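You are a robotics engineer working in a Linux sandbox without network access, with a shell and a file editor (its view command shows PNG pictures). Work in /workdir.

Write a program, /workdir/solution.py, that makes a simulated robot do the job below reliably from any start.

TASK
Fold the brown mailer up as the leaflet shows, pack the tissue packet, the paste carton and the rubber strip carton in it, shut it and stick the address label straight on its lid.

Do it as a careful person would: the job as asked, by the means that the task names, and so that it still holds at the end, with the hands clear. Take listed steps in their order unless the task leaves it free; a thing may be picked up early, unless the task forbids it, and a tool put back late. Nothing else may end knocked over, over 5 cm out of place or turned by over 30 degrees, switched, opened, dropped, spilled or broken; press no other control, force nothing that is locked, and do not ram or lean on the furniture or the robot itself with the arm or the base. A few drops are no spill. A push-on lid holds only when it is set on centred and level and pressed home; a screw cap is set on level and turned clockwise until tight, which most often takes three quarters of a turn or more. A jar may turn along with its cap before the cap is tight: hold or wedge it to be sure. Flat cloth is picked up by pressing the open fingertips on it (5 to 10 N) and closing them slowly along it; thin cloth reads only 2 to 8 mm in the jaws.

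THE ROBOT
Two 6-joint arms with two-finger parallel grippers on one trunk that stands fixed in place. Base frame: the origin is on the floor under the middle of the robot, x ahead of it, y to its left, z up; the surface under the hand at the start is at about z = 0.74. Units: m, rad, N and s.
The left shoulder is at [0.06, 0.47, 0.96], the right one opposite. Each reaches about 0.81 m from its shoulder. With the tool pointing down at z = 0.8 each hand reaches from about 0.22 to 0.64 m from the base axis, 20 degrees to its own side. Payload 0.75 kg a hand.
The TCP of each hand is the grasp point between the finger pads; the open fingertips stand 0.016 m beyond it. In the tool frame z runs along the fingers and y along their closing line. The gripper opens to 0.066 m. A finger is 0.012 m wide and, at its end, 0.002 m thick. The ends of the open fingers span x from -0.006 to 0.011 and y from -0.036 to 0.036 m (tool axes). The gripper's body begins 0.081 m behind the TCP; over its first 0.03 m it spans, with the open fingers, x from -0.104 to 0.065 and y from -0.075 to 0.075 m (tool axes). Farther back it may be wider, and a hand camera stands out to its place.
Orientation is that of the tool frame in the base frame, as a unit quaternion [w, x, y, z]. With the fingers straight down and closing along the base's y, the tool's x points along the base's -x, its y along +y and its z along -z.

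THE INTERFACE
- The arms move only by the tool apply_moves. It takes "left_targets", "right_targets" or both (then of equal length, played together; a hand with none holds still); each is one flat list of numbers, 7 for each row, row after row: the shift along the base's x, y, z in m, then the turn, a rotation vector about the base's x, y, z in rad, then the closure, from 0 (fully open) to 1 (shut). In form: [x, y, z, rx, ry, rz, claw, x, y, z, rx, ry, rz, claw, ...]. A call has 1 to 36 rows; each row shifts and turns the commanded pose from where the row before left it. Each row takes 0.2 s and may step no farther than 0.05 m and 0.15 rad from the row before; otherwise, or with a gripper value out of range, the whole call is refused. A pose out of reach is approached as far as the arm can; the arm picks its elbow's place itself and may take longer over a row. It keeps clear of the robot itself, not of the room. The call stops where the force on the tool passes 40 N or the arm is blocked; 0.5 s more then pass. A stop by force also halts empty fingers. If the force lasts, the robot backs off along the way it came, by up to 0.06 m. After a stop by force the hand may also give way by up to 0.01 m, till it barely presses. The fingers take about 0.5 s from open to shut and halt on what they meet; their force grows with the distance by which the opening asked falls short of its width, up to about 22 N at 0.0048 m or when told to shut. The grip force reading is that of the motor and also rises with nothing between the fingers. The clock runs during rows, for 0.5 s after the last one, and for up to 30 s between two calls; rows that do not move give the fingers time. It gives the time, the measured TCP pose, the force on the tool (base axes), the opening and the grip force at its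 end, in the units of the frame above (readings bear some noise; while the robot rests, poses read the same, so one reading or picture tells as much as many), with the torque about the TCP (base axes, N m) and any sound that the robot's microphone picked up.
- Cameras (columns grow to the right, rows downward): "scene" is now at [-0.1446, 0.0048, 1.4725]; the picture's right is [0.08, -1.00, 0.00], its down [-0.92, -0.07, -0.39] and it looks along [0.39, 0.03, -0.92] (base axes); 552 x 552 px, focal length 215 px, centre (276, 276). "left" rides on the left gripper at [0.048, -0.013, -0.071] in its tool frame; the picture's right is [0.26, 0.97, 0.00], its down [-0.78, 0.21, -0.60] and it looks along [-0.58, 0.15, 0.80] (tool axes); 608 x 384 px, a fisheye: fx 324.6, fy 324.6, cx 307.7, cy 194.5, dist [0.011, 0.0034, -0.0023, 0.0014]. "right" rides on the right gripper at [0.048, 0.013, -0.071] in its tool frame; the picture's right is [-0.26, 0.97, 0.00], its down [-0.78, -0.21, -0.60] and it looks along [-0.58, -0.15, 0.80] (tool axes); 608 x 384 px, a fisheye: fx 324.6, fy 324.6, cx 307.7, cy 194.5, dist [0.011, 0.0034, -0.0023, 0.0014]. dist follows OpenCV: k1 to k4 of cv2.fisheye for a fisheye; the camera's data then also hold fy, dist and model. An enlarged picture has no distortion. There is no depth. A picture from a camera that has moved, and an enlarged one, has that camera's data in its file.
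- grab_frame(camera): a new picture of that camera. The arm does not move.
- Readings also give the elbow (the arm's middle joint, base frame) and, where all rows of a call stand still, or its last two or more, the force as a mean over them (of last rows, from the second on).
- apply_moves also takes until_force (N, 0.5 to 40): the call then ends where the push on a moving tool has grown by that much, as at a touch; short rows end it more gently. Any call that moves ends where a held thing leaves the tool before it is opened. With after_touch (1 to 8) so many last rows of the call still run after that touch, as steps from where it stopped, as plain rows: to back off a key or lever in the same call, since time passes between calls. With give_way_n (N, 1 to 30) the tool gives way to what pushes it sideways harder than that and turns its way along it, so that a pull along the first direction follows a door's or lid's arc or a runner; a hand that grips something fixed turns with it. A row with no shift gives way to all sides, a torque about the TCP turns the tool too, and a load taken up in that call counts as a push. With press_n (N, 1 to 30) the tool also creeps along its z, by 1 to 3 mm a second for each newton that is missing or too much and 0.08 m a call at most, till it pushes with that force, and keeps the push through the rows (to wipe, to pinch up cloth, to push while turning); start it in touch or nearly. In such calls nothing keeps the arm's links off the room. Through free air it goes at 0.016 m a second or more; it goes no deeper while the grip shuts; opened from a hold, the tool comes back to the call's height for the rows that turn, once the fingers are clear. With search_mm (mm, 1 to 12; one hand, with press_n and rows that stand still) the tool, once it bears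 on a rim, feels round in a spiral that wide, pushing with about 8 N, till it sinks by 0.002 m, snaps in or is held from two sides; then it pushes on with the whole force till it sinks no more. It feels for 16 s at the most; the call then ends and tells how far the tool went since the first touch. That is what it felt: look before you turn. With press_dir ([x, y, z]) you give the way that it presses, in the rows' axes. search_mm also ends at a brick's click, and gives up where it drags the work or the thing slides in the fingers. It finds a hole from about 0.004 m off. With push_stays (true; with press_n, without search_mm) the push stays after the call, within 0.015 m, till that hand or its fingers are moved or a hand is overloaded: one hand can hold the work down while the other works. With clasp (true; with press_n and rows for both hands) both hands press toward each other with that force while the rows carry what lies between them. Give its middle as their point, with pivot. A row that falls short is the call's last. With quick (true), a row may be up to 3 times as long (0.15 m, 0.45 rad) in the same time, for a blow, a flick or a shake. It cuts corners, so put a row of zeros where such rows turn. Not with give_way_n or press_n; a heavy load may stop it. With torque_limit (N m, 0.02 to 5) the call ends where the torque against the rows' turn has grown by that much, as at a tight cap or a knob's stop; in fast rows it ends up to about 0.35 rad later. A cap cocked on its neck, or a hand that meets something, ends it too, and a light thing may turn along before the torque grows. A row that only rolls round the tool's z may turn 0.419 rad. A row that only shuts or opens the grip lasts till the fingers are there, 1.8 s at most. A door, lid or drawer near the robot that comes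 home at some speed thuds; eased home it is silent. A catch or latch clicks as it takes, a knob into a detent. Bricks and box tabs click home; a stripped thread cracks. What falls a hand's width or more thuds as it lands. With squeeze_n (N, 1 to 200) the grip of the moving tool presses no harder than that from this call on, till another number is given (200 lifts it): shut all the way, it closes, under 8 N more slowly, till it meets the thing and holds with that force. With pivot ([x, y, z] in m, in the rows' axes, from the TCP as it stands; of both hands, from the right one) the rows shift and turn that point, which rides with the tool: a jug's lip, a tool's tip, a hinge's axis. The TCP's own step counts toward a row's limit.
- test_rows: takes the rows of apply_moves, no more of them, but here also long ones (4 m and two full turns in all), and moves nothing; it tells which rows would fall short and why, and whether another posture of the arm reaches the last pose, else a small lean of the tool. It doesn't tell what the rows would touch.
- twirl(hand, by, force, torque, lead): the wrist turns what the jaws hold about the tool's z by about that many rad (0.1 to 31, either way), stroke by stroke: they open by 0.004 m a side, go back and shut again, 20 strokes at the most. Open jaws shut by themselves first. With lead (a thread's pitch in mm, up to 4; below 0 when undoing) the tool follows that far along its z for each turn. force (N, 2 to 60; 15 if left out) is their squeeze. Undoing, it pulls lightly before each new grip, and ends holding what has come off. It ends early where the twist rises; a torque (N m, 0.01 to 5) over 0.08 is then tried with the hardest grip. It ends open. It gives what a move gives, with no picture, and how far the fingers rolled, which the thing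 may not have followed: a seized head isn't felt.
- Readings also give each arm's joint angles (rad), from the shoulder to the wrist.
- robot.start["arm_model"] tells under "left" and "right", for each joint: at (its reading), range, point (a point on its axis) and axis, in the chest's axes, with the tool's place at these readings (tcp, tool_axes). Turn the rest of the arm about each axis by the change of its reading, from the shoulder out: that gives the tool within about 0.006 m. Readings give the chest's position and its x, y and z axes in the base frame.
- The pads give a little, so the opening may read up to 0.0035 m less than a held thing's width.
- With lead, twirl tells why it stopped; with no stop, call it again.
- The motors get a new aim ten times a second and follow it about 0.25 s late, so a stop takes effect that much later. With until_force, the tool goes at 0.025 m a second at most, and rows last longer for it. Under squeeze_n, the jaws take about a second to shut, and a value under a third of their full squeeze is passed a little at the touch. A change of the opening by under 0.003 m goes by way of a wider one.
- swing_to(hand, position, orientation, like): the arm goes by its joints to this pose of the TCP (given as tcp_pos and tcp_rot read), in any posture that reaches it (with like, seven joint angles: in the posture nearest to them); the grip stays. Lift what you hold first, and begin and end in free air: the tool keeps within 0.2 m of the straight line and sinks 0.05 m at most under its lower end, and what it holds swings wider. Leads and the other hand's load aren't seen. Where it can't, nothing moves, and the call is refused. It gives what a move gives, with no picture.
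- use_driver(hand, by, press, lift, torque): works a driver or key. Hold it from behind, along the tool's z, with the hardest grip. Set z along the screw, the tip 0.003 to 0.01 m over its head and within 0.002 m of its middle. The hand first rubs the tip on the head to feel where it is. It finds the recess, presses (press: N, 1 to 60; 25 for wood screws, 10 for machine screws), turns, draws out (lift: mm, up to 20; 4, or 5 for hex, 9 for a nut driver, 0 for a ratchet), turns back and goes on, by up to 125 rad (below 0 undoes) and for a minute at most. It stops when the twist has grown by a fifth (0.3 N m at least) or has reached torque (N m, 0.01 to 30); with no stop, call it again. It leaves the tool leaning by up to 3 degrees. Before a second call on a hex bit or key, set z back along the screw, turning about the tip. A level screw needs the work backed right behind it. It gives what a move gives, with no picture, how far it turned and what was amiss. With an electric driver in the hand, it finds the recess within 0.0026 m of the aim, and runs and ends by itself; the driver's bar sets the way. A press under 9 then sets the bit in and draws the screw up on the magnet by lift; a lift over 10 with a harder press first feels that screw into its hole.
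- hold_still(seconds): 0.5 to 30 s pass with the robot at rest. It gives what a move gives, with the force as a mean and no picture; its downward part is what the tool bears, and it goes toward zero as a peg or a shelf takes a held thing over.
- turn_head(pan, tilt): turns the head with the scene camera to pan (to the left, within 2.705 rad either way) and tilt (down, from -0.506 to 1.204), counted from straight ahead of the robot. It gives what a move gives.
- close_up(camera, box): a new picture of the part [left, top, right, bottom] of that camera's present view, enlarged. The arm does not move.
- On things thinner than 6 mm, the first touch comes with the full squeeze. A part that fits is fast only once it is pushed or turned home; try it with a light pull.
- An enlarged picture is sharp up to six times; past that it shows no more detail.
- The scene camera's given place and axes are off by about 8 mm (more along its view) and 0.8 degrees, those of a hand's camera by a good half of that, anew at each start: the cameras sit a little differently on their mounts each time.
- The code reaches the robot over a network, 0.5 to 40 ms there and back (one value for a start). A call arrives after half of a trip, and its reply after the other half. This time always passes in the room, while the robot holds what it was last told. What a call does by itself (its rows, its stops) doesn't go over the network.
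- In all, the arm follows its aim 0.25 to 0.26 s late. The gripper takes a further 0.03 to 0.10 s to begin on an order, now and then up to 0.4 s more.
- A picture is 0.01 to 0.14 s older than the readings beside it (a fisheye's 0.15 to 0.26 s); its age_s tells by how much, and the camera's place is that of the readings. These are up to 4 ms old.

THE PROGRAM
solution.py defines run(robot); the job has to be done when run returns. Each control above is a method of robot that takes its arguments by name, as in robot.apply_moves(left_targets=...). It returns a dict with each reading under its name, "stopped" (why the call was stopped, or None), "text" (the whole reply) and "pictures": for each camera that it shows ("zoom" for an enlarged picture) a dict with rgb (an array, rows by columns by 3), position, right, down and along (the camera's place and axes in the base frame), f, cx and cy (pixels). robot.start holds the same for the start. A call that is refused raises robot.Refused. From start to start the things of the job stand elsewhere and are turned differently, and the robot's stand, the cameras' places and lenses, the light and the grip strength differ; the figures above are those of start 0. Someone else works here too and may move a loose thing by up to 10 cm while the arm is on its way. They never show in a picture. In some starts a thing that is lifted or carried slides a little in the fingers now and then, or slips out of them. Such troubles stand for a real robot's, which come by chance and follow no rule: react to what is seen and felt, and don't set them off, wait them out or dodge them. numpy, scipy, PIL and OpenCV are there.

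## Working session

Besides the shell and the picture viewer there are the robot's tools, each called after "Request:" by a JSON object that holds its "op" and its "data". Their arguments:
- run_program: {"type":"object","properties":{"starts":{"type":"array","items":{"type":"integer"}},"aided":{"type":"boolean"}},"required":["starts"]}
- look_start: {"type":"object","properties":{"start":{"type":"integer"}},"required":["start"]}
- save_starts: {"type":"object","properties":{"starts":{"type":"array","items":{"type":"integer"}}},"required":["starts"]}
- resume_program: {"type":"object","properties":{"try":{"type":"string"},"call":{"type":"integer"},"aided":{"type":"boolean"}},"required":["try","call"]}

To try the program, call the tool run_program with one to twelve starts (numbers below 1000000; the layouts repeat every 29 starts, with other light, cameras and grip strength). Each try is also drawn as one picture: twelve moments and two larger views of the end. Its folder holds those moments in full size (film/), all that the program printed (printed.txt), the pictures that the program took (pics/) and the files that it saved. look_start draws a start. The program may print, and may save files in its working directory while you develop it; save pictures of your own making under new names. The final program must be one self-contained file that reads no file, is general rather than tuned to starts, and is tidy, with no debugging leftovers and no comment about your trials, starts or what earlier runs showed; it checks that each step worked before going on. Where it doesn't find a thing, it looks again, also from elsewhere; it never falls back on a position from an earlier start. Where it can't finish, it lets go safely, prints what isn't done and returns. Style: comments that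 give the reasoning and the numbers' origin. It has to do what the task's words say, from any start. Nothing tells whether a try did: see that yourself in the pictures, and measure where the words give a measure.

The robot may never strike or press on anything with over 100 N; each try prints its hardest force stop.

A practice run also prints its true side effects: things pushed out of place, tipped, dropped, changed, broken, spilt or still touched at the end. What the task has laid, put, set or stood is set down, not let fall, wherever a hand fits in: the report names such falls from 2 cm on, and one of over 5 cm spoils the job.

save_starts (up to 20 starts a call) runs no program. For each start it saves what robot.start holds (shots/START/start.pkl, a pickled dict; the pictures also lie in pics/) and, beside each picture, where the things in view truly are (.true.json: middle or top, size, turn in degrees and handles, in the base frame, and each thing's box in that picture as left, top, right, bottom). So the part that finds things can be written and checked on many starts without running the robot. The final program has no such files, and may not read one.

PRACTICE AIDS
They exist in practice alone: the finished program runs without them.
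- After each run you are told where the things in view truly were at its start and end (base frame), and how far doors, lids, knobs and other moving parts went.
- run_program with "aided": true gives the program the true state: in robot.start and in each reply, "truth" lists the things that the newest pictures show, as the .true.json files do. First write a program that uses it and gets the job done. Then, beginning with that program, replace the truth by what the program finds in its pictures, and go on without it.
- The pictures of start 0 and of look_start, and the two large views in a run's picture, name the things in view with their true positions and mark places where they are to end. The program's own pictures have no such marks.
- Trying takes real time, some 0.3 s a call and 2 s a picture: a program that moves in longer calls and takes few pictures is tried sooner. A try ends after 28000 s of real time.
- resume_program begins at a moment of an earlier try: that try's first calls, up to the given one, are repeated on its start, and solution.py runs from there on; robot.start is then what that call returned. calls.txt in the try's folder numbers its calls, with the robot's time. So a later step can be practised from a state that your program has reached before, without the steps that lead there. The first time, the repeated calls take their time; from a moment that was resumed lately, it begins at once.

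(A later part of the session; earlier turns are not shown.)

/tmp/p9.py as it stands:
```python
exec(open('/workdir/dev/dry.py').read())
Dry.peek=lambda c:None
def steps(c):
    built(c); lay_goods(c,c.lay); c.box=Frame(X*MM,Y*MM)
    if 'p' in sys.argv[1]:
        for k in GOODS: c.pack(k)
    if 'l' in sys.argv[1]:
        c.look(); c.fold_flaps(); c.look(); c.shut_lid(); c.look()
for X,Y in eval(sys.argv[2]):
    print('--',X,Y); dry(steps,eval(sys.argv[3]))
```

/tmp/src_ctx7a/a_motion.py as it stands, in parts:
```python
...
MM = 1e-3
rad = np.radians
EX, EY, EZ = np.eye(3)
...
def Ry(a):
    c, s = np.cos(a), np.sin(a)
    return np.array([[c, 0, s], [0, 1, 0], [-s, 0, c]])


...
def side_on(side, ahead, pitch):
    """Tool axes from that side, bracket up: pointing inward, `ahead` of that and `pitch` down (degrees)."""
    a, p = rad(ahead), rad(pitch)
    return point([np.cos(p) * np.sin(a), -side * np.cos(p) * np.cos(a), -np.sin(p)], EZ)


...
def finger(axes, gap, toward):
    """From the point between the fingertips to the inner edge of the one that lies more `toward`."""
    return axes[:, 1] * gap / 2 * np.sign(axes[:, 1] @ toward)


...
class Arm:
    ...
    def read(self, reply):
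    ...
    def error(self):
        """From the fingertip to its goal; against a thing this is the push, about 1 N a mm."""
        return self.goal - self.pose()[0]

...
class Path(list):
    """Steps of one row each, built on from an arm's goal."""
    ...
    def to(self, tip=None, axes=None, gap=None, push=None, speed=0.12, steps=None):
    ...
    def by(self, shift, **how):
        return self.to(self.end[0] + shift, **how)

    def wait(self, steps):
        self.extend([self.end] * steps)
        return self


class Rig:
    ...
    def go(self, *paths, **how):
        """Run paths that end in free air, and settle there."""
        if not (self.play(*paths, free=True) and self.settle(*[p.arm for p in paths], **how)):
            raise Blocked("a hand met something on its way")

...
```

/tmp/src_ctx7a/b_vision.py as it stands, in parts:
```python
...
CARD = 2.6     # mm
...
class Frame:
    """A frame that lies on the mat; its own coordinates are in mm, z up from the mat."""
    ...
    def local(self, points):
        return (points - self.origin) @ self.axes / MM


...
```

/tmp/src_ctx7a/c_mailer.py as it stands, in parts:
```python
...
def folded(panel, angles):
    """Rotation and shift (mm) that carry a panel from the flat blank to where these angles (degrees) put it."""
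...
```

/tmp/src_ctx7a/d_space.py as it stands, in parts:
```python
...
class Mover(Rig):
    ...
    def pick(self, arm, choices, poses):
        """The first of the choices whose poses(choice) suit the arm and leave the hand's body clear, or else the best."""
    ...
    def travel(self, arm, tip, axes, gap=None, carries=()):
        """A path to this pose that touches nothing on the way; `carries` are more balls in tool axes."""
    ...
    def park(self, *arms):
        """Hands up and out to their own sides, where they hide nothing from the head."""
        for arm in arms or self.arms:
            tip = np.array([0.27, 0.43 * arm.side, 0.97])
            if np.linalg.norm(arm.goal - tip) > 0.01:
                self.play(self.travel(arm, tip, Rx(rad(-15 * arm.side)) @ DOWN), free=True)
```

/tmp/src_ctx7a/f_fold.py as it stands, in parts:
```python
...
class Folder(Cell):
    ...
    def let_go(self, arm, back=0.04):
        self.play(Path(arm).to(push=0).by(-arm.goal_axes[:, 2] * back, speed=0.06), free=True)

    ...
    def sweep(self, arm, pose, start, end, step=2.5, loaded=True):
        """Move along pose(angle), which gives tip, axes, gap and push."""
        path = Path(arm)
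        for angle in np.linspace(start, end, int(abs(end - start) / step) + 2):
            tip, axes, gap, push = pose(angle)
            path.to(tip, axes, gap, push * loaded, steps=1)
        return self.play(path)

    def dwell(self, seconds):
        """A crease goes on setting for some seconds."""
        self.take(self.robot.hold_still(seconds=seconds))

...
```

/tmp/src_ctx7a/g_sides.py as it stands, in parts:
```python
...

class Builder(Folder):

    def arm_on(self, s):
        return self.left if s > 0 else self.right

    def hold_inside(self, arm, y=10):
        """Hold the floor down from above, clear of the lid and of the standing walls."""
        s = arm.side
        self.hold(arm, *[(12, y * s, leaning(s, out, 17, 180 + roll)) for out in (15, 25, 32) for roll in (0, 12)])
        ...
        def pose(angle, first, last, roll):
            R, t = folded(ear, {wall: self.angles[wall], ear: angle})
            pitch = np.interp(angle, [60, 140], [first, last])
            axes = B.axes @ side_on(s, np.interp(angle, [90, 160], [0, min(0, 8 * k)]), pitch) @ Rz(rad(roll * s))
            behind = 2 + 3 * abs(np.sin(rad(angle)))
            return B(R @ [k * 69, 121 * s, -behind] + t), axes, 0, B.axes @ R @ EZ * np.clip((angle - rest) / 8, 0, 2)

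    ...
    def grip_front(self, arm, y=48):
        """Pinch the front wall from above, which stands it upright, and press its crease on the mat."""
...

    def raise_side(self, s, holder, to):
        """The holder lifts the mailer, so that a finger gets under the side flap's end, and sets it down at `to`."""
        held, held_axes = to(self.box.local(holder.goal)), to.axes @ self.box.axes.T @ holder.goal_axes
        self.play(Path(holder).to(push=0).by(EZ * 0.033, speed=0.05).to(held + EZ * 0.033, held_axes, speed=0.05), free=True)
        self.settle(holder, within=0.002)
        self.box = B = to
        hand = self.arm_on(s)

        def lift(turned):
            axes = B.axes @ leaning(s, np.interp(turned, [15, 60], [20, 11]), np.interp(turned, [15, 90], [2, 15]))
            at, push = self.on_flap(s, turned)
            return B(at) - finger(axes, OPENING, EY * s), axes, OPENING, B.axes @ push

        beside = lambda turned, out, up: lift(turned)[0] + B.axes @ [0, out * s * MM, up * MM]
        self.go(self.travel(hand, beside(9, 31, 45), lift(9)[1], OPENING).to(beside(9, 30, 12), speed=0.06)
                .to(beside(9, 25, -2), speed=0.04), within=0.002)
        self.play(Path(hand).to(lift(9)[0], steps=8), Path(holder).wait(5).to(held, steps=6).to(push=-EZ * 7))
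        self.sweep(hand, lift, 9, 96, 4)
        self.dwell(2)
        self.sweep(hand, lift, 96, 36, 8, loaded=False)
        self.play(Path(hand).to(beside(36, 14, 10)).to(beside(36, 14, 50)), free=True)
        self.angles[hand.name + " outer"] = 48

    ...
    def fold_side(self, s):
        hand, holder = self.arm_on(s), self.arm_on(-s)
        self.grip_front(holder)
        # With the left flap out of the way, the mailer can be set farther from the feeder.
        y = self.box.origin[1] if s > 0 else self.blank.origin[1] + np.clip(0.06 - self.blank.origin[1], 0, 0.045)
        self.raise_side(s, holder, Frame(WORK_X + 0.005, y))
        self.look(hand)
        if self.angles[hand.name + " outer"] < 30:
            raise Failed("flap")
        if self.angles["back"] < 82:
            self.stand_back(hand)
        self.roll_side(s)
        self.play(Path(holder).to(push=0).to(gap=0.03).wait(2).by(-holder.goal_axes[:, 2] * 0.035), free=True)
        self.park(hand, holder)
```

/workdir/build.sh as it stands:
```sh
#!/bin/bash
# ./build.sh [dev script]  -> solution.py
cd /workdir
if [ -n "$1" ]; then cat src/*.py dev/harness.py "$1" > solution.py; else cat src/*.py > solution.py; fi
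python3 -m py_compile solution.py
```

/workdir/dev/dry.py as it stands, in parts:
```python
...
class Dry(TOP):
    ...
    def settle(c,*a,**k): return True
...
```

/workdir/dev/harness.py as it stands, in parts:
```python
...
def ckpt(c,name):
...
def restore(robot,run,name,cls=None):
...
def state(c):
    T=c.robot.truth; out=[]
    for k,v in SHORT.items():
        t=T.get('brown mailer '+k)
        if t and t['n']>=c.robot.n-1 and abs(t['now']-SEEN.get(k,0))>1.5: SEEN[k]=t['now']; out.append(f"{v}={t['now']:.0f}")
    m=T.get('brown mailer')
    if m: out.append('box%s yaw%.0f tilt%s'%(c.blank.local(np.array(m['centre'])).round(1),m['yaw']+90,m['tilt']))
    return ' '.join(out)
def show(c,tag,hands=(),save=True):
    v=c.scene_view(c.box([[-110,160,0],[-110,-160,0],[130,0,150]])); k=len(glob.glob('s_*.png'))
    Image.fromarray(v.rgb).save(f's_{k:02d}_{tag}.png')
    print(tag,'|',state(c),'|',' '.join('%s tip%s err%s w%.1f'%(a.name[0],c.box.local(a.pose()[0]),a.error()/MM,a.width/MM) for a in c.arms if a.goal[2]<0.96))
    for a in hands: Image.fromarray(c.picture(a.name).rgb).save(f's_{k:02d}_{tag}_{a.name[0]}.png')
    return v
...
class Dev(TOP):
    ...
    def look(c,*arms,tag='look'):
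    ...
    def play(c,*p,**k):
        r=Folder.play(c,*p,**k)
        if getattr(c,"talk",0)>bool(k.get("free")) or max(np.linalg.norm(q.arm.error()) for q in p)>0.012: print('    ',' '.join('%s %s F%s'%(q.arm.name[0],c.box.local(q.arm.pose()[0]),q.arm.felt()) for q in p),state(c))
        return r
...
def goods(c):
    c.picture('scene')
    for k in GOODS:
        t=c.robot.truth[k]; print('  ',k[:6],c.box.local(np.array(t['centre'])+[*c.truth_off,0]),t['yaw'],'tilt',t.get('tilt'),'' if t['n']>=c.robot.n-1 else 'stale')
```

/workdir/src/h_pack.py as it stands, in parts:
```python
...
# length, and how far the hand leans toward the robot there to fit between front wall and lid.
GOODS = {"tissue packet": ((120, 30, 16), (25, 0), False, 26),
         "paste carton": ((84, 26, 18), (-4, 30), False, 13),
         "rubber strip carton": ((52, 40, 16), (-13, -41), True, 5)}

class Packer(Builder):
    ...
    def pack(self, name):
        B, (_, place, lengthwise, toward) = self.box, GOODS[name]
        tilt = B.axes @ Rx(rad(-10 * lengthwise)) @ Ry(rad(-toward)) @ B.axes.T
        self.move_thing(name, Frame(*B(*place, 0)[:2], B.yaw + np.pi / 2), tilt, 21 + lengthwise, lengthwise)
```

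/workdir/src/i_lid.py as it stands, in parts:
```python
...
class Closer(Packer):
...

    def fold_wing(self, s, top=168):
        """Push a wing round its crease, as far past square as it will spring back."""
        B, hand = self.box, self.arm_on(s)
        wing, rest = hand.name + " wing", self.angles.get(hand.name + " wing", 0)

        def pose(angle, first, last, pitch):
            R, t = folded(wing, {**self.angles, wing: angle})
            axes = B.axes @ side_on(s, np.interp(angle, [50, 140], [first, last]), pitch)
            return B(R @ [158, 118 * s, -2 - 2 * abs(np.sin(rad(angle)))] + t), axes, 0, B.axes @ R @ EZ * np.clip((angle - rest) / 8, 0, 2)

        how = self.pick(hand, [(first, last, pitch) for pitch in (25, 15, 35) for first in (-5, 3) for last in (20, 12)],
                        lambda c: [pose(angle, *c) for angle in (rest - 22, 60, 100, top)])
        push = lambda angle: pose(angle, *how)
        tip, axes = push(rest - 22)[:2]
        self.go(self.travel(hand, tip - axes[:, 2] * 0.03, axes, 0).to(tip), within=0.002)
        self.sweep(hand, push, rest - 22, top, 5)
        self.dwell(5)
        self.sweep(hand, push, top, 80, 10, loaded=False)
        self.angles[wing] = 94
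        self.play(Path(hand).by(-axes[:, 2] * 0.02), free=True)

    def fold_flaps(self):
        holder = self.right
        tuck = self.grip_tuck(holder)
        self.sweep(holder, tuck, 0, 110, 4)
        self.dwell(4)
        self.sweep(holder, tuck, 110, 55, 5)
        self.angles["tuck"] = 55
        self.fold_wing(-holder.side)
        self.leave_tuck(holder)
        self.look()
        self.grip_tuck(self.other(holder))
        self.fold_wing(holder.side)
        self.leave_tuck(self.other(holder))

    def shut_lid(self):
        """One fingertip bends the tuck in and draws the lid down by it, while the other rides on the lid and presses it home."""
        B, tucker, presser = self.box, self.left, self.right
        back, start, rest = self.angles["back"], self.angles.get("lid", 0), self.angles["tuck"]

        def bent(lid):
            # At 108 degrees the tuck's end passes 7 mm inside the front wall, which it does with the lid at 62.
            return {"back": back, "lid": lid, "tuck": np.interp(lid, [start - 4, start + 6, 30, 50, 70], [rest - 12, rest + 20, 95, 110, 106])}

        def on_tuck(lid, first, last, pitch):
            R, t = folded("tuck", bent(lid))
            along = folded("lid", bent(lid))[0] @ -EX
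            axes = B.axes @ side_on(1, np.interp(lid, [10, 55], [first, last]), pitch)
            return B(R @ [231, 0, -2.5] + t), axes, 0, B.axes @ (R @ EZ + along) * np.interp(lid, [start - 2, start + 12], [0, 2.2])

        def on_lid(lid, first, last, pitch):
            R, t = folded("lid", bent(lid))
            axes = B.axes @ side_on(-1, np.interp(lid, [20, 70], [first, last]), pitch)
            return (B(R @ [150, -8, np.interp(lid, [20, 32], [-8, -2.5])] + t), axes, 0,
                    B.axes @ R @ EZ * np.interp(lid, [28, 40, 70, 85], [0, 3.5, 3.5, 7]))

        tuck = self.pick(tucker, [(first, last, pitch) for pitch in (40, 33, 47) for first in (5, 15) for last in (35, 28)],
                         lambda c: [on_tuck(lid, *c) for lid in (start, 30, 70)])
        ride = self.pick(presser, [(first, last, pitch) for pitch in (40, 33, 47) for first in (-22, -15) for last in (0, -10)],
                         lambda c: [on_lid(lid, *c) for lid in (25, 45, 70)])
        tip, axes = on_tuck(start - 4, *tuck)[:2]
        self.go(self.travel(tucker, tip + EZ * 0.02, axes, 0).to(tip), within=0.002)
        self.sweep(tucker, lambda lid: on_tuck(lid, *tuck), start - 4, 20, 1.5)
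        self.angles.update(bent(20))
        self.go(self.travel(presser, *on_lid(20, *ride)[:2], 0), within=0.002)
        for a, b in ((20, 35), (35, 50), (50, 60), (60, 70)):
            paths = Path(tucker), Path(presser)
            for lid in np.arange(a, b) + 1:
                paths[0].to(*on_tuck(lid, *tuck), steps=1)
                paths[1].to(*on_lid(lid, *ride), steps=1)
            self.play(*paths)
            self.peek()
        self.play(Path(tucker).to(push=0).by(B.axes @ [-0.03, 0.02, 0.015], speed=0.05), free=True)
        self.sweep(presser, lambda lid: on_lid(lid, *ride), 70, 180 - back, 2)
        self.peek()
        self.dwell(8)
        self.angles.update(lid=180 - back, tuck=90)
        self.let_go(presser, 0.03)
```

```bash
cd /workdir && python3 - <<'EOF'
p='/workdir/src/i_lid.py'; s=open(p).read()
a=s.index("        def on_tuck(lid"); b=s.index("        tip, axes = on_tuck(start - 4")
s=s[:a]+'''        def on_tuck(lid, first, last, pitch):
            R, t = folded("tuck", bent(lid))
            along = folded("lid", bent(lid))[0] @ -EX
            axes = B.axes @ side_on(1, np.interp(lid, [10, 55], [first, last]), pitch)
            return B(R @ [231, 12, -2.5] + t), axes, 0, B.axes @ (R @ EZ + along) * np.interp(lid, [start - 2, start + 12], [0, 2.2])

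        def on_lid(lid, follow, pitch):
            R, t = folded("lid", bent(lid))
            axes = B.axes @ Ry(rad(follow * (180 - back - lid))) @ side_on(-1, 0, pitch)
            return (B(R @ [150, -30, np.interp(lid, [20, 32], [-9, -3.5])] + t), axes, 0,
                    B.axes @ R @ EZ * np.interp(lid, [28, 40, 70, 85], [0, 3.5, 3.5, 7]))

        tuck = self.pick(tucker, [(first, last, pitch) for pitch in (60, 65, 70) for first in (15, 30) for last in (50, 60, 70)],
                         lambda c: [on_tuck(lid, *c) for lid in (start, 30, 50, 70)])
        ride = self.pick(presser, [(follow, pitch) for pitch in (33, 38) for follow in (0.8, 1, 0.6)],
                         lambda c: [on_lid(lid, *c) for lid in (20, 45, 70, 96)])
        print(tuck, ride)
'''+s[b:]
open(p,'w').write(s)
EOF
./build.sh && python3 /tmp/p9.py l "[(350,10),(370,10),(390,10)]" "[17]" | cut -c1-700;  python3 /tmp/p9.py p "[(350,10),(370,10),(390,10)]" "[17,14,10,23]" | grep -v held| cut -c1-400
```

```text
-- 350 10
(15, 50, 60) (0.8, 33)
17 132s 
-- 370 10
(15, 50, 60) (0.8, 33)
17 132s 
-- 390 10
(15, 50, 60) (0.6, 33)
17 132s 
-- 350 10
17 78s 
14 88s move_thing:1293 l ease=0.33 q[-0.6  0.2  1.7  0.   1.2 -2.8] x1000
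10 86s 
23 74s 
-- 370 10
17 79s 
14 85s move_thing:1293 l ease=0.33 q[-0.6  0.2  1.7  0.   1.2 -2.8] x1000
10 85s 
23 71s 
-- 390 10
17 78s 
14 88s 
10 86s 
23 71s 
```

```bash
cd /workdir && python3 - <<'EOF'
p='/workdir/src/g_sides.py'; s=open(p).read()
s=s.replace('''    def raise_side(self, s, holder, to):
        """The holder lifts the mailer, so that a finger gets under the side flap's end, and sets it down at `to`."""
        held, held_axes = to(self.box.local(holder.goal)), to.axes @ self.box.axes.T @ holder.goal_axes
        self.play(Path(holder).to(push=0).by(EZ * 0.033, speed=0.05).to(held + EZ * 0.033, held_axes, speed=0.05), free=True)
        self.settle(holder, within=0.002)
        self.box = B = to
        hand = self.arm_on(s)
''','''    def carry(self, holder, to, height):
        """Lift the mailer by its front wall and take it over frame `to`; gives the hand's place for setting it down."""
        held, axes = to(self.box.local(holder.goal)), to.axes @ self.box.axes.T @ holder.goal_axes
        self.play(Path(holder).to(push=0).by(EZ * height, speed=0.05).to(held + EZ * height, axes, speed=0.05), free=True)
        self.settle(holder, within=0.002)
        self.box = to
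        return held

    def leave_front(self, holder):
        self.play(Path(holder).to(push=0).to(gap=0.03).wait(2).by(-holder.goal_axes[:, 2] * 0.035), free=True)

    def raise_side(self, s, holder, to):
        """The holder lifts the mailer, so that a finger gets under the side flap's end, and sets it down at `to`."""
        held, B, hand = self.carry(holder, to, 0.033), to, self.arm_on(s)
''')
s=s.replace("self.blank.origin[1] + np.clip(0.06 - self.blank.origin[1], 0, 0.045)","max(self.blank.origin[1], PACK_PLACE[1])")
s=s.replace('''        self.play(Path(holder).to(push=0).to(gap=0.03).wait(2).by(-holder.goal_axes[:, 2] * 0.035), free=True)
        self.park(hand, holder)''','''        self.park(hand)
        if s < 0:
            self.play(Path(holder).to(self.carry(holder, Frame(*PACK_PLACE), 0.012), speed=0.04))
        self.leave_front(holder)
        self.park(holder)''')
s=s.replace("class Builder(Folder):","PACK_PLACE = 0.37, 0.015  # midway between the shoulders, where both hands reach all of the mailer\n\n\nclass Builder(Folder):")
open(p,'w').write(s)
EOF
cat > dev/e1.py <<'EOF'
def peek(c): print('   peek',state(c),'|',' '.join('%s%s e%s'%(a.name[0],c.box.local(a.pose()[0]),a.error()/MM) for a in c.arms if a.goal[2]<0.96))
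Dev.peek=peek
def run(robot):
    c=restore(robot,'067_start14','right',Dev); c.talk=0
    c.look(); c.grip_front(c.left); c.play(Path(c.left).to(c.carry(c.left,Frame(*PACK_PLACE),0.012),speed=0.04)); c.leave_front(c.left); c.look(); print(c.box.origin/MM)
    for k in GOODS:
        c.pack(k); c.look(tag=k[:5])
    goods(c); show(c,'packed'); ckpt(c,'packed')
    c.talk=1
    c.fold_flaps(); c.look(tag='flaps'); show(c,'flaps'); ckpt(c,'flaps')
    c.talk=0
    c.shut_lid(); c.look(tag='shut'); show(c,'shut'); c.dwell(20); c.look(tag='shut'); ckpt(c,'shut')
EOF
./build.sh dev/e1.py
```

```text
(no output)
```

Request:
{"op": "resume_program", "data": {"try": "067_start14", "call": 221, "aided": true}}

```text
start 14: the program ran to its end; ended at 972 s after 101 calls; force stops 0; side effects: none; picture: runs/069_start14/film.png
truly, at the start (base frame, m): brown mailer middle [0.391, -0.117, 0.75], turned -90.0 degrees; tissue packet middle [0.559, 0.278, 0.757], turned 71.0 degrees; brown mailer inside top [0.395, -0.117, 0.752], turned -90.0 degrees; paste carton middle [0.428, 0.303, 0.758], turned -174.0 degrees; rubber strip carton middle [0.442, 0.24, 0.757], turned 36.0 degrees; address label middle [0.461, -0.437, 0.824], turned -90.0 degrees; brown mailer front wall middle [0.314, -0.116, 0.75], turned to 0.0 degrees (shut 90.0, open 0.0); brown mailer right front ear middle [0.315, -0.227, 0.75], turned to -0.0 degrees (shut 90.0, open 0.0); brown mailer right outer wall middle [0.39, -0.239, 0.75], turned to 0.0 degrees (shut 90.0, open 0.0); brown mailer left front ear middle [0.316, -0.006, 0.75], turned to -0.0 degrees (shut 90.0, open 0.0); brown mailer left inner wall middle [0.392, 0.069, 0.75], turned to -0.0 degrees (shut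 90.0, open 0.0); brown mailer back wall middle [0.467, -0.117, 0.75], turned to -0.0 degrees (shut 90.0, open 0.0); packing board middle [0.463, -0.117, 0.744], turned -90.0 degrees; brown mailer right wall top middle [0.39, -0.272, 0.75], turned to -0.0 degrees (shut 90.0, open 0.0); brown mailer left wall top middle [0.392, 0.038, 0.75], turned to -0.0 degrees (shut 90.0, open 0.0); brown mailer left outer wall middle [0.391, 0.006, 0.75], turned to 0.0 degrees (shut 90.0, open 0.0)
truly, at the end (base frame, m): brown mailer middle [0.331, 0.018, 0.75], turned -108.0 degrees; tissue packet middle [0.355, 0.017, 0.76], turned -110.0 degrees; brown mailer inside top [0.335, 0.017, 0.752], turned -108.0 degrees; paste carton middle [0.338, 0.054, 0.761], turned 68.0 degrees; rubber strip carton middle [0.304, -0.018, 0.76], turned 69.0 degrees; address label middle [0.461, -0.437, 0.824], turned -90.0 degrees; label feeder middle [0.522, -0.437, 0.786], turned -90.0 degrees; brown mailer left lid wing middle [0.369, 0.094, 0.846], turned to 86.6 degrees (shut 90.0, open 0.0); brown mailer left wall top middle [0.359, 0.104, 0.809], turned to 83.8 degrees (shut 90.0, open 0.0); brown mailer left front ear middle [0.331, 0.113, 0.78], turned to 89.4 degrees (shut 90.0, open 0.0); brown mailer left outer wall middle [0.36, 0.107, 0.78], turned to 89.5 degrees (shut 90.0, open 0.0); brown mailer right lid wing middle [0.318, -0.061, 0.846], turned to 96.8 degrees (shut 90.0, open 0.0); brown mailer left inner wall middle [0.358, 0.1, 0.781], turned to 95.5 degrees (shut 90.0, open 0.0); brown mailer right wall top middle [0.303, -0.067, 0.808], turned to 93.0 degrees (shut 90.0, open 0.0); bare wing panel middle [0.439, -0.745, 0.753], turned 90.0 degrees; brown mailer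 right back ear middle [0.328, -0.075, 0.777], turned to 89.4 degrees (shut 90.0, open 0.0)
truly, parts that move: brown mailer front wall turns from 90 (shut) to 0 (open) degrees: 0 at the start, 0 to 88.6 on the way, 84.9 at the end; brown mailer right front ear turns from 90 (shut) to 0 (open) degrees: -0 at the start, -0 to 89.3 on the way, 89.3 at the end; brown mailer right outer wall turns from 90 (shut) to 0 (open) degrees: 0 at the start, 0 to 89.5 on the way, 89.5 at the end; brown mailer left front ear turns from 90 (shut) to 0 (open) degrees: -0 at the start, -0 to 89.4 on the way, 89.4 at the end; brown mailer left inner wall turns from 90 (shut) to 0 (open) degrees: -0 at the start, -0 to 95.5 on the way, 95.5 at the end; brown mailer back wall turns from 90 (shut) to 0 (open) degrees: -0 at the start, -0 to 91.3 on the way, 91.3 at the end; brown mailer right wall top turns from 90 (shut) to 0 (open) degrees: -0 at the start, -0 to 93.3 on the way, 93 at the end; brown mailer left wall top turns from 90 (shut) to 0 (open) degrees: -0 at the start, -0 to 83.8 on the way, 83.8 at the end
-1 Tk=1 lfe=89 lbe=89 lo=90 lt=84 li=96 rfe=89 rbe=89 ro=90 rt=93 ri=86 [-42.3 132.6   1. ] yaw-2 tilt0
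   tissue [23.8  4.8 11. ] -95.0 tilt 0 
   paste  [-4.2 34.9 12. ] 85.0 tilt 0 
   rubber [-10.5 -42.4  19. ] 87.0 tilt 28 
packed | lfe=89 rfe=89 box[-42.3 132.6   1. ] yaw-2 tilt0 | 
CKPT packed call 268 t=780.5
     r [ 68.8 -59.  184.9] F[ 0.5  0.6 -4.4] B=84 box[-40.2 131.7   2. ] yaw-1 tilt0
     r [ 33.3 -59.1 138.6] F[-2.  -3.5 -2.4] F=85 Lid=4 Tk=109 box[-40.3 132.7   5. ] yaw-1 tilt4
     r [ 41.1 -58.4 171.1] F[-5.4 -7.9 -1.4] Lid=-1 Tk=58 box[-41.3 132.7   2. ] yaw-1 tilt1
     l [ 47.4  44.9 114.4] F[ 0.5  2.7 -0.8] lw=151 box[-37.2 131.7   2. ] yaw-1 tilt0
     l [ 23.   91.9 115.7] F[-0.9  3.   1.9] lw=89 box[-36.2 131.8   2. ] yaw-1 tilt0
look rw=-2 F=85 B=84 Lid=-1 Tk=56 lfe=89 lbe=89 lo=90 lt=84 li=96 lw=89 rfe=89 rbe=89 ro=90 rt=93 ri=86 [-36.2 131.8   1. ] yaw-1 tilt0
     l [ 40.2  59.5 169.7] F[ 0.3  0.4 -1.4] Tk=60 box[-35.2 131.8   2. ] yaw-1 tilt1
     r [ 50.2 -46.7 113. ] F[-1.5 -3.9  1.5] Tk=62 rw=165 box[-34.2 131.8   2. ] yaw-1 tilt0
     r [ 24.6 -92.5 115.2] F[-2.6 -4.4  1. ] rw=98 box[-34.2 131.8   2. ] yaw-1 tilt0
flaps rw=98 F=85 B=83 Lid=-1 Tk=62 lfe=89 lbe=89 lo=90 lt=84 li=96 lw=88 rfe=89 rbe=89 ro=90 rt=93 ri=86 [-34.2 131.8   1. ] yaw-1 tilt0
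flaps | box[-34.2 131.8   1. ] yaw-1 tilt0 | 
CKPT flaps call 303 t=893.9
(15, 50, 60) (0.8, 33)
   peek B=91 Lid=29 Tk=110 box[-34.2 131.8   1. ] yaw-1 tilt0 | l[-12.9  12.3 119.8] e[-4.1 -0.2  3. ] r[ 34.3 -28.8  93.3] e[ 4.4 -1.3  7.2]
   peek Tk=126 box[-34.2 131.8   1. ] yaw-1 tilt0 | l[-21.   13.1  92. ] e[-4.9 -1.   5.8] r[ 31.1 -30.7  91.2] e[-2.6  0.8  3.6]
   peek Tk=130 box[-42.2 131.6   1. ] yaw-6 tilt0 | l[-25.6  14.8  80. ] e[-6.9 -2.6  3.6] r[ 25.2 -30.8  83.9] e[-2.6  0.9  5.8]
   peek Lid=38 box[-43.2 131.6   1. ] yaw-7 tilt0 | l[-29.1  13.8  67. ] e[-7.5 -1.6  1.4] r[ 22.4 -30.3  80.2] e[-4.6  0.4  3.4]
     r [ 10.3 -33.4  46.6] F[-2.3 -3.4 -2.8] Lid=18 Tk=77 box[-67.3 134.1   1. ] yaw-18 tilt0
   peek box[-67.3 134.1   1. ] yaw-18 tilt0 | l[-65.   31.5  82.1] e[-1.6  0.6  1.3] r[ 10.3 -33.4  46.6] e[ 0.3  3.4 17.2]
shut rw=97 F=85 B=90 Lid=16 Tk=77 lfe=89 lbe=89 lo=90 lt=84 li=96 lw=87 rfe=89 rbe=89 ro=90 rt=93 ri=86 [-68.3 134.    1. ] yaw-18 tilt0
shut | box[-68.3 134.    1. ] yaw-18 tilt0 | 
shut rw=97 F=85 B=90 Lid=16 Tk=77 lfe=89 lbe=89 lo=90 lt=84 li=96 lw=87 rfe=89 rbe=89 ro=90 rt=93 ri=86 [-68.3 134.    1. ] yaw-18 tilt0
CKPT shut call 322 t=972.0
```

```bash
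cd /workdir && python3 - <<'EOF'
p='/workdir/src/i_lid.py'; s=open(p).read()
a=s.index("    def fold_wing("); b=s.index("    def fold_flaps")
s=s[:a]+'''    def fold_wing(self, s, top=166):
        """One finger pushes a wing round its crease; the other, behind the lid, lets the jaws set how far."""
        B, hand = self.box, self.arm_on(s)
        wing, rest = hand.name + " wing", self.angles.get(hand.name + " wing", 0)
        inward = B.axes @ folded("lid", self.angles)[0] @ EZ

        def pose(angle, ahead, pitch):
            R, t = folded(wing, {**self.angles, wing: angle})
            axes = B.axes @ side_on(s, ahead, pitch)
            gap = max(0, 36 * np.sin(rad(angle)) + CARD + np.interp(angle, [-10, 20, 125, 150], [0, 7, 7, 0])) * MM
            tip = B(R @ [158, 118 * s, np.interp(angle, [40, 130], [-2.5, 0])] + t) - finger(axes, gap, inward)
            return tip, axes, gap, B.axes @ R @ EZ * np.interp(angle, [rest, rest + 16, 130, 150], [0, 2, 2, 0])

        how = self.pick(hand, [(ahead, pitch) for pitch in (25, 15, 35) for ahead in (0, 5, -5)],
                        lambda c: [pose(angle, *c) for angle in (rest - 22, 60, 100, top)])
        push = lambda angle: pose(angle, *how)
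        tip, axes, gap, _ = push(rest - 22)
        self.go(self.travel(hand, tip - axes[:, 2] * 0.03, axes, gap).to(tip), within=0.002)
        self.sweep(hand, push, rest - 22, top, 5)
        self.dwell(5)
        self.sweep(hand, push, top, 82, 10, loaded=False)
        self.angles[wing] = 96
        self.play(Path(hand).by(-axes[:, 2] * 0.02), free=True)

'''+s[b:]
s=s.replace("[start - 4, start + 6, 30, 50, 70], [rest - 12, rest + 20, 95, 110, 106]","[start - 4, start + 6, 30, 50, 62, 70], [rest - 12, rest + 16, 88, 102, 104, 100]")
s=s.replace("[start - 2, start + 12], [0, 2.2])","[start, start + 12, 50], [0, 1.2, 1.8])")
s=s.replace("np.interp(lid, [20, 32], [-9, -3.5])","np.interp(lid, [20, 40], [-10, -4.5])").replace("[28, 40, 70, 85], [0, 3.5, 3.5, 7]","[34, 50, 70, 85], [0, 3, 3, 7]").replace("        print(tuck, ride)\n","")
s=s.replace("((20, 35), (35, 50), (50, 60), (60, 70))","((20, 30),(30,40), (40, 50), (50, 60), (60, 70))")
open(p,'w').write(s)
p='/workdir/src/h_pack.py'; s=open(p).read()
s=s.replace("(25, 0), False, 26","(27, 0), False, 26").replace("(-13, -41), True","(-16, -41), True")
open(p,'w').write(s)
EOF
cat > dev/e1.py <<'EOF'
def peek(c): print('   peek',state(c),'|',' '.join('%s%s e%s'%(a.name[0],c.box.local(a.pose()[0]),a.error()/MM) for a in c.arms if a.goal[2]<0.96))
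Dev.peek=peek
def run(robot):
    c=restore(robot,'069_start14','packed',Dev); c.talk=1
    c.fold_flaps(); c.look(tag='flaps'); show(c,'flaps'); ckpt(c,'flaps')
    c.talk=0
    c.shut_lid(); c.look(tag='shut'); show(c,'shut'); c.dwell(20); c.look(tag='shut'); ckpt(c,'shut')
EOF
./build.sh; python3 /tmp/p9.py l "[(370,15)]" "[17]" | cut -c1-700; ./build.sh dev/e1.py
```

```text
-- 370 15
17 132s 
```

Request:
{"op": "resume_program", "data": {"try": "069_start14", "call": 268, "aided": true}}

```text
start 14: the program ran to its end; ended at 975 s after 56 calls; force stops 0; side effects: none; picture: runs/070_start14/film.png
truly, at the start (base frame, m): brown mailer middle [0.391, -0.117, 0.75], turned -90.0 degrees; tissue packet middle [0.559, 0.278, 0.757], turned 71.0 degrees; brown mailer inside top [0.395, -0.117, 0.752], turned -90.0 degrees; paste carton middle [0.428, 0.303, 0.758], turned -174.0 degrees; rubber strip carton middle [0.442, 0.24, 0.757], turned 36.0 degrees; address label middle [0.461, -0.437, 0.824], turned -90.0 degrees; brown mailer front wall middle [0.314, -0.116, 0.75], turned to 0.0 degrees (shut 90.0, open 0.0); brown mailer right front ear middle [0.315, -0.227, 0.75], turned to -0.0 degrees (shut 90.0, open 0.0); brown mailer right outer wall middle [0.39, -0.239, 0.75], turned to 0.0 degrees (shut 90.0, open 0.0); brown mailer left front ear middle [0.316, -0.006, 0.75], turned to -0.0 degrees (shut 90.0, open 0.0); brown mailer left inner wall middle [0.392, 0.069, 0.75], turned to -0.0 degrees (shut 90.0, open 0.0); brown mailer back wall middle [0.467, -0.117, 0.75], turned to -0.0 degrees (shut 90.0, open 0.0); packing board middle [0.463, -0.117, 0.744], turned -90.0 degrees; brown mailer right wall top middle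 [0.39, -0.272, 0.75], turned to -0.0 degrees (shut 90.0, open 0.0); brown mailer left wall top middle [0.392, 0.038, 0.75], turned to -0.0 degrees (shut 90.0, open 0.0); brown mailer left outer wall middle [0.391, 0.006, 0.75], turned to 0.0 degrees (shut 90.0, open 0.0)
truly, at the end (base frame, m): brown mailer middle [0.36, 0.016, 0.75], turned -92.0 degrees; tissue packet middle [0.385, 0.02, 0.76], turned -94.0 degrees; brown mailer inside top [0.364, 0.016, 0.752], turned -92.0 degrees; paste carton middle [0.358, 0.051, 0.761], turned 85.0 degrees; rubber strip carton middle [0.347, -0.026, 0.768], turned 86.0 degrees; address label middle [0.461, -0.437, 0.824], turned -90.0 degrees; label feeder middle [0.522, -0.437, 0.786], turned -90.0 degrees; brown mailer left wall top middle [0.363, 0.106, 0.809], turned to 83.8 degrees (shut 90.0, open 0.0); brown mailer left lid wing middle [0.361, 0.095, 0.824], turned to 97.9 degrees (shut 90.0, open 0.0); brown mailer left front ear middle [0.333, 0.107, 0.78], turned to 89.4 degrees (shut 90.0, open 0.0); brown mailer left outer wall middle [0.363, 0.109, 0.78], turned to 89.5 degrees (shut 90.0, open 0.0); brown mailer left inner wall middle [0.363, 0.102, 0.781], turned to 95.5 degrees (shut 90.0, open 0.0); brown mailer right wall top middle [0.357, -0.074, 0.808], turned to 93.0 degrees (shut 90.0, open 0.0); brown mailer right lid wing middle [0.356, -0.063, 0.824], turned to 98.3 degrees (shut 90.0, open 0.0); bare wing panel middle [0.439, -0.745, 0.753], turned 90.0 degrees; brown mailer right front ear middle [0.327, -0.073, 0.78], turned to 89.3 degrees (shut 90.0, open 0.0)
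truly, parts that move: brown mailer front wall turns from 90 (shut) to 0 (open) degrees: 0 at the start, 0 to 88.6 on the way, 84.9 at the end; brown mailer right front ear turns from 90 (shut) to 0 (open) degrees: -0 at the start, -0 to 89.3 on the way, 89.3 at the end; brown mailer right outer wall turns from 90 (shut) to 0 (open) degrees: 0 at the start, 0 to 89.5 on the way, 89.5 at the end; brown mailer left front ear turns from 90 (shut) to 0 (open) degrees: -0 at the start, -0 to 89.4 on the way, 89.4 at the end; brown mailer left inner wall turns from 90 (shut) to 0 (open) degrees: -0 at the start, -0 to 95.5 on the way, 95.5 at the end; brown mailer back wall turns from 90 (shut) to 0 (open) degrees: -0 at the start, -0 to 91.3 on the way, 91.3 at the end; brown mailer right wall top turns from 90 (shut) to 0 (open) degrees: -0 at the start, -0 to 93.3 on the way, 93 at the end; brown mailer left wall top turns from 90 (shut) to 0 (open) degrees: -0 at the start, -0 to 83.8 on the way, 83.8 at the end
     r [ 68.9 -60.2 181.3] F[-1.2 -0.9 -2.6] B=84 rbe=89 ro=90 rt=93 ri=86 rw=-2 box[-40.2 131.7   2. ] yaw-2 tilt0
     r [ 33.7 -60.1 139.9] F[-2.  -2.2 -3. ] F=85 Lid=4 Tk=108 box[-39.3 132.7   3. ] yaw-1 tilt2
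     r [ 40.4 -59.2 169.7] F[-3.5 -5.1 -2. ] Lid=0 Tk=56 box[-40.3 132.7   2. ] yaw-1 tilt0
     l [ 59.5  51.5 112.4] F[-2.4 -1.   0.5] lbe=89 lo=90 lt=84 li=96 lw=166 box[-40.2 131.7   1. ] yaw0 tilt0
     l [ 47.9  88.1 116.1] F[-0.3  1.2  0.7] lw=98 box[-40.2 131.7   2. ] yaw0 tilt0
look rw=-2 F=85 B=84 Tk=55 lfe=89 lbe=89 lo=90 lt=84 li=96 lw=98 rfe=89 rbe=89 ro=90 rt=93 ri=86 [-40.2 131.7   1. ] yaw0 tilt0
     l [ 38.6  59.5 169.8] F[-1.3  1.7 -3.4] Tk=58 box[-37.2 131.7   2. ] yaw0 tilt0
     r [ 55.1 -47.1 113.7] F[-1.9 -2.5  1.1] Tk=60 rw=168 box[-39.3 132.7   2. ] yaw-2 tilt0
     r [ 46.8 -88.3 116.1] F[-3.2 -4.8  2.9] rw=98 box[-39.3 132.7   2. ] yaw-1 tilt0
flaps rw=98 F=85 B=83 Tk=60 lfe=89 lbe=89 lo=90 lt=84 li=96 lw=98 rfe=89 rbe=89 ro=90 rt=93 ri=86 [-39.3 132.7   1. ] yaw-1 tilt0
flaps | lfe=89 box[-39.3 132.7   1. ] yaw-1 tilt0 | 
CKPT flaps call 303 t=894.1
   peek B=91 Lid=21 Tk=94 box[-39.3 132.7   1. ] yaw-1 tilt0 | l[-11.3  13.3 132.7] e[-2.4 -1.3  2. ] r[ 45.6 -32.9  98.6] e[-0.1  2.9  4.6]
   peek Lid=33 Tk=102 box[-39.3 132.7   1. ] yaw-1 tilt0 | l[-21.6  13.  115.2] e[-2.3 -0.9  2.7] r[ 32.6 -31.8  92.7] e[3.1 1.8 6.7]
   peek Lid=40 Tk=114 box[-39.3 132.7   1. ] yaw-1 tilt0 | l[-28.2  12.   97.8] e[-1.7  0.1  2.7] r[ 25.5 -32.   88.7] e[3.4 1.9 6.8]
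   peek Tk=116 box[-39.3 132.7   1. ] yaw-1 tilt0 | l[-33.7  13.2  81. ] e[-1.3 -1.1  3.5] r[ 25.3 -32.7  87.5] e[-2.3  2.7  2.9]
   peek Lid=51 box[-39.3 132.7   1. ] yaw-1 tilt0 | l[-37.4  13.5  66.4] e[-2.8 -1.5  3. ] r[ 21.5 -32.6  82.6] e[-3.5  2.6  1.8]
   peek Lid=77 Tk=69 rfe=89 box[-39.3 132.7   1. ] yaw-2 tilt0 | l[-69.8  32.2  81.1] e[-0.3 -0.2  3.3] r[ 16.6 -31.5  69.2] e[-6.1  1.6 -4.4]
shut rw=98 F=85 B=82 Lid=62 Tk=68 lfe=89 lbe=89 lo=90 lt=84 li=96 lw=98 rfe=89 rbe=89 ro=90 rt=93 ri=86 [-39.3 132.7   1. ] yaw-2 tilt0
shut | box[-39.3 132.7   1. ] yaw-2 tilt0 | 
shut rw=98 F=85 B=82 Lid=62 Tk=68 lfe=89 lbe=89 lo=90 lt=84 li=96 lw=98 rfe=89 rbe=89 ro=90 rt=93 ri=86 [-39.3 132.7   1. ] yaw-2 tilt0
CKPT shut call 324 t=974.7
```

```bash
cd /workdir && python3 - <<'EOF'
p='/workdir/src/i_lid.py'; s=open(p).read()
s=s[:s.index("    def shut_lid")]+'''    def shut_lid(self):
        """One fingertip bends the tuck in and draws the lid down by it, while the other rides on the lid and presses it home."""
        B, tucker, presser = self.box, self.left, self.right
        back, rest = self.angles["back"], self.angles["tuck"]
        start = self.angles.get("lid", 0) + back - 90

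        def bent(lid):
            # `lid` counts from upright. Its stiff crease first stands the back wall up. At 108 degrees
            # the tuck's end passes 5 mm inside the front wall, which it does with the lid at 55.
            wall = np.interp(lid, [start, start + 14], [back, 90])
            tuck = np.interp(lid, [start - 4, start + 6, start + 30, max(start + 31, 46)], [rest - 12, rest + 16, 92, 108])
            return {"back": wall, "lid": lid + 90 - wall, "tuck": tuck}

        def on_tuck(lid, first, last, pitch):
            # The fingertip stops above the front wall, and the tuck slides on past it.
            R, t = folded("tuck", bent(min(lid, 63)))
            axes = B.axes @ side_on(1, np.interp(lid, [5, 50], [first, last]), pitch)
            return B(R @ [229, 12, -2.5] + t), axes, 0, B.axes @ R @ [0.6, 0, 1] * np.interp(lid, [start, start + 12, 45], [0, 1.8, 2.5])

        def on_lid(lid, follow, pitch):
            R, t = folded("lid", bent(lid))
            axes = B.axes @ Ry(rad(follow * (90 - lid))) @ side_on(-1, 0, pitch)
            return (B(R @ [np.interp(lid, [15, 35], [160, 156]), -30, np.interp(lid, [15, 32], [-10, -4.5])] + t), axes, 0,
                    B.axes @ R @ EZ * np.interp(lid, [26, 40, 60, 85], [0, 3.5, 4.5, 8]))

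        tuck = self.pick(tucker, [(first, last, pitch) for pitch in (60, 65, 70) for first in (15, 30) for last in (50, 60, 70)],
                         lambda c: [on_tuck(lid, *c) for lid in (start, 25, 45, 63)])
        ride = self.pick(presser, [(follow, pitch) for pitch in (33, 38) for follow in (0.8, 1, 0.6)],
                         lambda c: [on_lid(lid, *c) for lid in (15, 40, 65, 90)])
        tip, axes = on_tuck(start - 4, *tuck)[:2]
        self.go(self.travel(tucker, tip + EZ * 0.02, axes, 0).to(tip), within=0.002)
        self.sweep(tucker, lambda lid: on_tuck(lid, *tuck), start - 4, 15, 1.5)
        self.angles.update(bent(15))
        self.go(self.travel(presser, *on_lid(15, *ride)[:2], 0), within=0.002)
        for a, b in ((15, 30), (30, 42), (42, 52), (52, 62), (62, 73)):
            paths = Path(tucker), Path(presser)
            for lid in np.arange(a, b) + 1:
                paths[0].to(*on_tuck(lid, *tuck), steps=1)
                paths[1].to(*on_lid(lid, *ride), steps=1)
            self.play(*paths)
            self.peek()
        self.play(Path(tucker).to(push=0).by(B.axes @ [-0.03, 0.02, 0.015], speed=0.05), free=True)
        self.peek()
        self.sweep(presser, lambda lid: on_lid(lid, *ride), 73, 92, 2)
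        self.peek()
        self.dwell(8)
        self.angles.update(lid=90, tuck=90)
        self.let_go(presser, 0.03)
'''
open(p,'w').write(s)
EOF
cat > dev/e1.py <<'EOF'
def peek(c): print('   peek',state(c),'|',' '.join('%s%s e%s'%(a.name[0],c.box.local(a.pose()[0]),a.error()/MM) for a in c.arms if a.goal[2]<0.96))
Dev.peek=peek
def run(robot):
    c=restore(robot,'070_start14','flaps',Dev); c.talk=0
    c.shut_lid(); c.look(tag='shut'); show(c,'shut'); c.dwell(20); c.look(tag='shut'); ckpt(c,'shut')
EOF
./build.sh; python3 /tmp/p9.py l "[(370,15)]" "[17]" | cut -c1-700; ./build.sh dev/e1.py
```

```text
-- 370 15
17 132s 
```

Request:
{"op": "resume_program", "data": {"try": "070_start14", "call": 303, "aided": true}}

```text
start 14: the program ran to its end; ended at 975 s after 21 calls; force stops 0; side effects: none; picture: runs/071_start14/film.png
truly, at the start (base frame, m): brown mailer middle [0.391, -0.117, 0.75], turned -90.0 degrees; tissue packet middle [0.559, 0.278, 0.757], turned 71.0 degrees; brown mailer inside top [0.395, -0.117, 0.752], turned -90.0 degrees; paste carton middle [0.428, 0.303, 0.758], turned -174.0 degrees; rubber strip carton middle [0.442, 0.24, 0.757], turned 36.0 degrees; address label middle [0.461, -0.437, 0.824], turned -90.0 degrees; brown mailer front wall middle [0.314, -0.116, 0.75], turned to 0.0 degrees (shut 90.0, open 0.0); brown mailer right front ear middle [0.315, -0.227, 0.75], turned to -0.0 degrees (shut 90.0, open 0.0); brown mailer right outer wall middle [0.39, -0.239, 0.75], turned to 0.0 degrees (shut 90.0, open 0.0); brown mailer left front ear middle [0.316, -0.006, 0.75], turned to -0.0 degrees (shut 90.0, open 0.0); brown mailer left inner wall middle [0.392, 0.069, 0.75], turned to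 -0.0 degrees (shut 90.0, open 0.0); brown mailer back wall middle [0.467, -0.117, 0.75], turned to -0.0 degrees (shut 90.0, open 0.0); packing board middle [0.463, -0.117, 0.744], turned -90.0 degrees; brown mailer right wall top middle [0.39, -0.272, 0.75], turned to -0.0 degrees (shut 90.0, open 0.0); brown mailer left wall top middle [0.392, 0.038, 0.75], turned to -0.0 degrees (shut 90.0, open 0.0); brown mailer left outer wall middle [0.391, 0.006, 0.75], turned to 0.0 degrees (shut 90.0, open 0.0)
truly, at the end (base frame, m): brown mailer middle [0.365, 0.017, 0.75], turned -94.0 degrees; tissue packet middle [0.39, 0.02, 0.76], turned -96.0 degrees; brown mailer inside top [0.369, 0.016, 0.752], turned -94.0 degrees; paste carton middle [0.363, 0.05, 0.761], turned 82.0 degrees; rubber strip carton middle [0.35, -0.025, 0.768], turned 84.0 degrees; address label middle [0.461, -0.437, 0.824], turned -90.0 degrees; label feeder middle [0.522, -0.437, 0.786], turned -90.0 degrees; brown mailer left wall top middle [0.372, 0.107, 0.809], turned to 83.8 degrees (shut 90.0, open 0.0); brown mailer left front ear middle [0.342, 0.109, 0.78], turned to 89.3 degrees (shut 90.0, open 0.0); brown mailer left outer wall middle [0.372, 0.11, 0.78], turned to 89.5 degrees (shut 90.0, open 0.0); brown mailer left inner wall middle [0.371, 0.103, 0.781], turned to 95.5 degrees (shut 90.0, open 0.0); brown mailer left lid wing middle [0.368, 0.091, 0.797], turned to 110.3 degrees (shut 90.0, open 0.0); brown mailer right wall top middle [0.358, -0.073, 0.808], turned to 92.7 degrees (shut 90.0, open 0.0); bare wing panel middle [0.439, -0.745, 0.753], turned 90.0 degrees; brown mailer right front ear middle [0.328, -0.071, 0.78], turned to 89.3 degrees (shut 90.0, open 0.0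); brown mailer right outer wall middle [0.358, -0.077, 0.78], turned to 89.5 degrees (shut 90.0, open 0.0)
truly, parts that move: brown mailer front wall turns from 90 (shut) to 0 (open) degrees: 0 at the start, 0 to 85 on the way, 84.1 at the end; brown mailer right front ear turns from 90 (shut) to 0 (open) degrees: -0 at the start, -0 to 89.3 on the way, 89.3 at the end; brown mailer right outer wall turns from 90 (shut) to 0 (open) degrees: 0 at the start, 0 to 89.5 on the way, 89.5 at the end; brown mailer left front ear turns from 90 (shut) to 0 (open) degrees: -0 at the start, -0 to 89.4 on the way, 89.3 at the end; brown mailer left inner wall turns from 90 (shut) to 0 (open) degrees: -0 at the start, -0 to 95.5 on the way, 95.5 at the end; brown mailer back wall turns from 90 (shut) to 0 (open) degrees: -0 at the start, -0 to 91.3 on the way, 91.3 at the end; brown mailer right wall top turns from 90 (shut) to 0 (open) degrees: -0 at the start, -0 to 93.2 on the way, 92.7 at the end; brown mailer left wall top turns from 90 (shut) to 0 (open) degrees: -0 at the start, -0 to 83.8 on the way, 83.8 at the end
   peek B=91 Lid=34 Tk=93 rbe=89 lt=84 ro=90 rt=93 ri=86 lw=98 rw=98 box[-39.3 132.7   1. ] yaw-1 tilt0 | l[-25.3  12.1 117.2] e[-0.7 -0.1  5. ] r[ 24.4 -31.5 100.3] e[3.1 1.4 6.8]
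   peek F=85 Lid=48 Tk=100 box[-39.3 132.7   1. ] yaw-1 tilt0 | l[-35.4  11.6  97. ] e[1.3 0.4 5.4] r[ 13.6 -31.3  92.4] e[4.6 1.2 8.4]
   peek Lid=58 Tk=102 box[-37.3 132.7   1. ] yaw-3 tilt0 | l[-39.2  13.2  81.7] e[ 0.1 -1.2  5.2] r[  7.2 -31.4  87.2] e[4.2 1.4 7.8]
   peek Lid=69 rfe=89 box[-35.3 133.8   1. ] yaw-4 tilt0 | l[-41.4  13.3  66.6] e[-1.1 -1.3  4.9] r[  1.  -31.   79.9] e[4.7 0.9 8.3]
   peek Lid=77 Tk=98 box[-34.3 133.8   1. ] yaw-4 tilt0 | l[-40.7  14.4  63.4] e[-2.  -2.4  6.5] r[ -1.7 -30.2  73.9] e[2.7 0.1 5.8]
   peek box[-34.3 133.8   1. ] yaw-4 tilt0 | l[-71.9  31.   81.8] e[-0.8  1.   3.1] r[ -2.1 -30.3  73.8] e[3.1 0.2 5.9]
   peek box[-34.3 133.8   1. ] yaw-4 tilt0 | l[-72.2  31.9  81.8] e[-0.5  0.1  3.1] r[  4.3 -29.4  71.9] e[-7.4 -0.5 -8.5]
shut rw=98 F=84 B=89 Lid=79 Tk=97 lfe=89 lbe=89 lo=90 lt=84 li=96 lw=110 rfe=89 rbe=89 ro=90 rt=93 ri=87 [-34.3 133.8   1. ] yaw-4 tilt0
shut | box[-34.3 133.8   1. ] yaw-4 tilt0 | 
shut rw=98 F=84 B=89 Lid=79 Tk=97 lfe=89 lbe=89 lo=90 lt=84 li=96 lw=110 rfe=89 rbe=89 ro=90 rt=93 ri=87 [-34.3 133.8   1. ] yaw-4 tilt0
CKPT shut call 324 t=975.3
```

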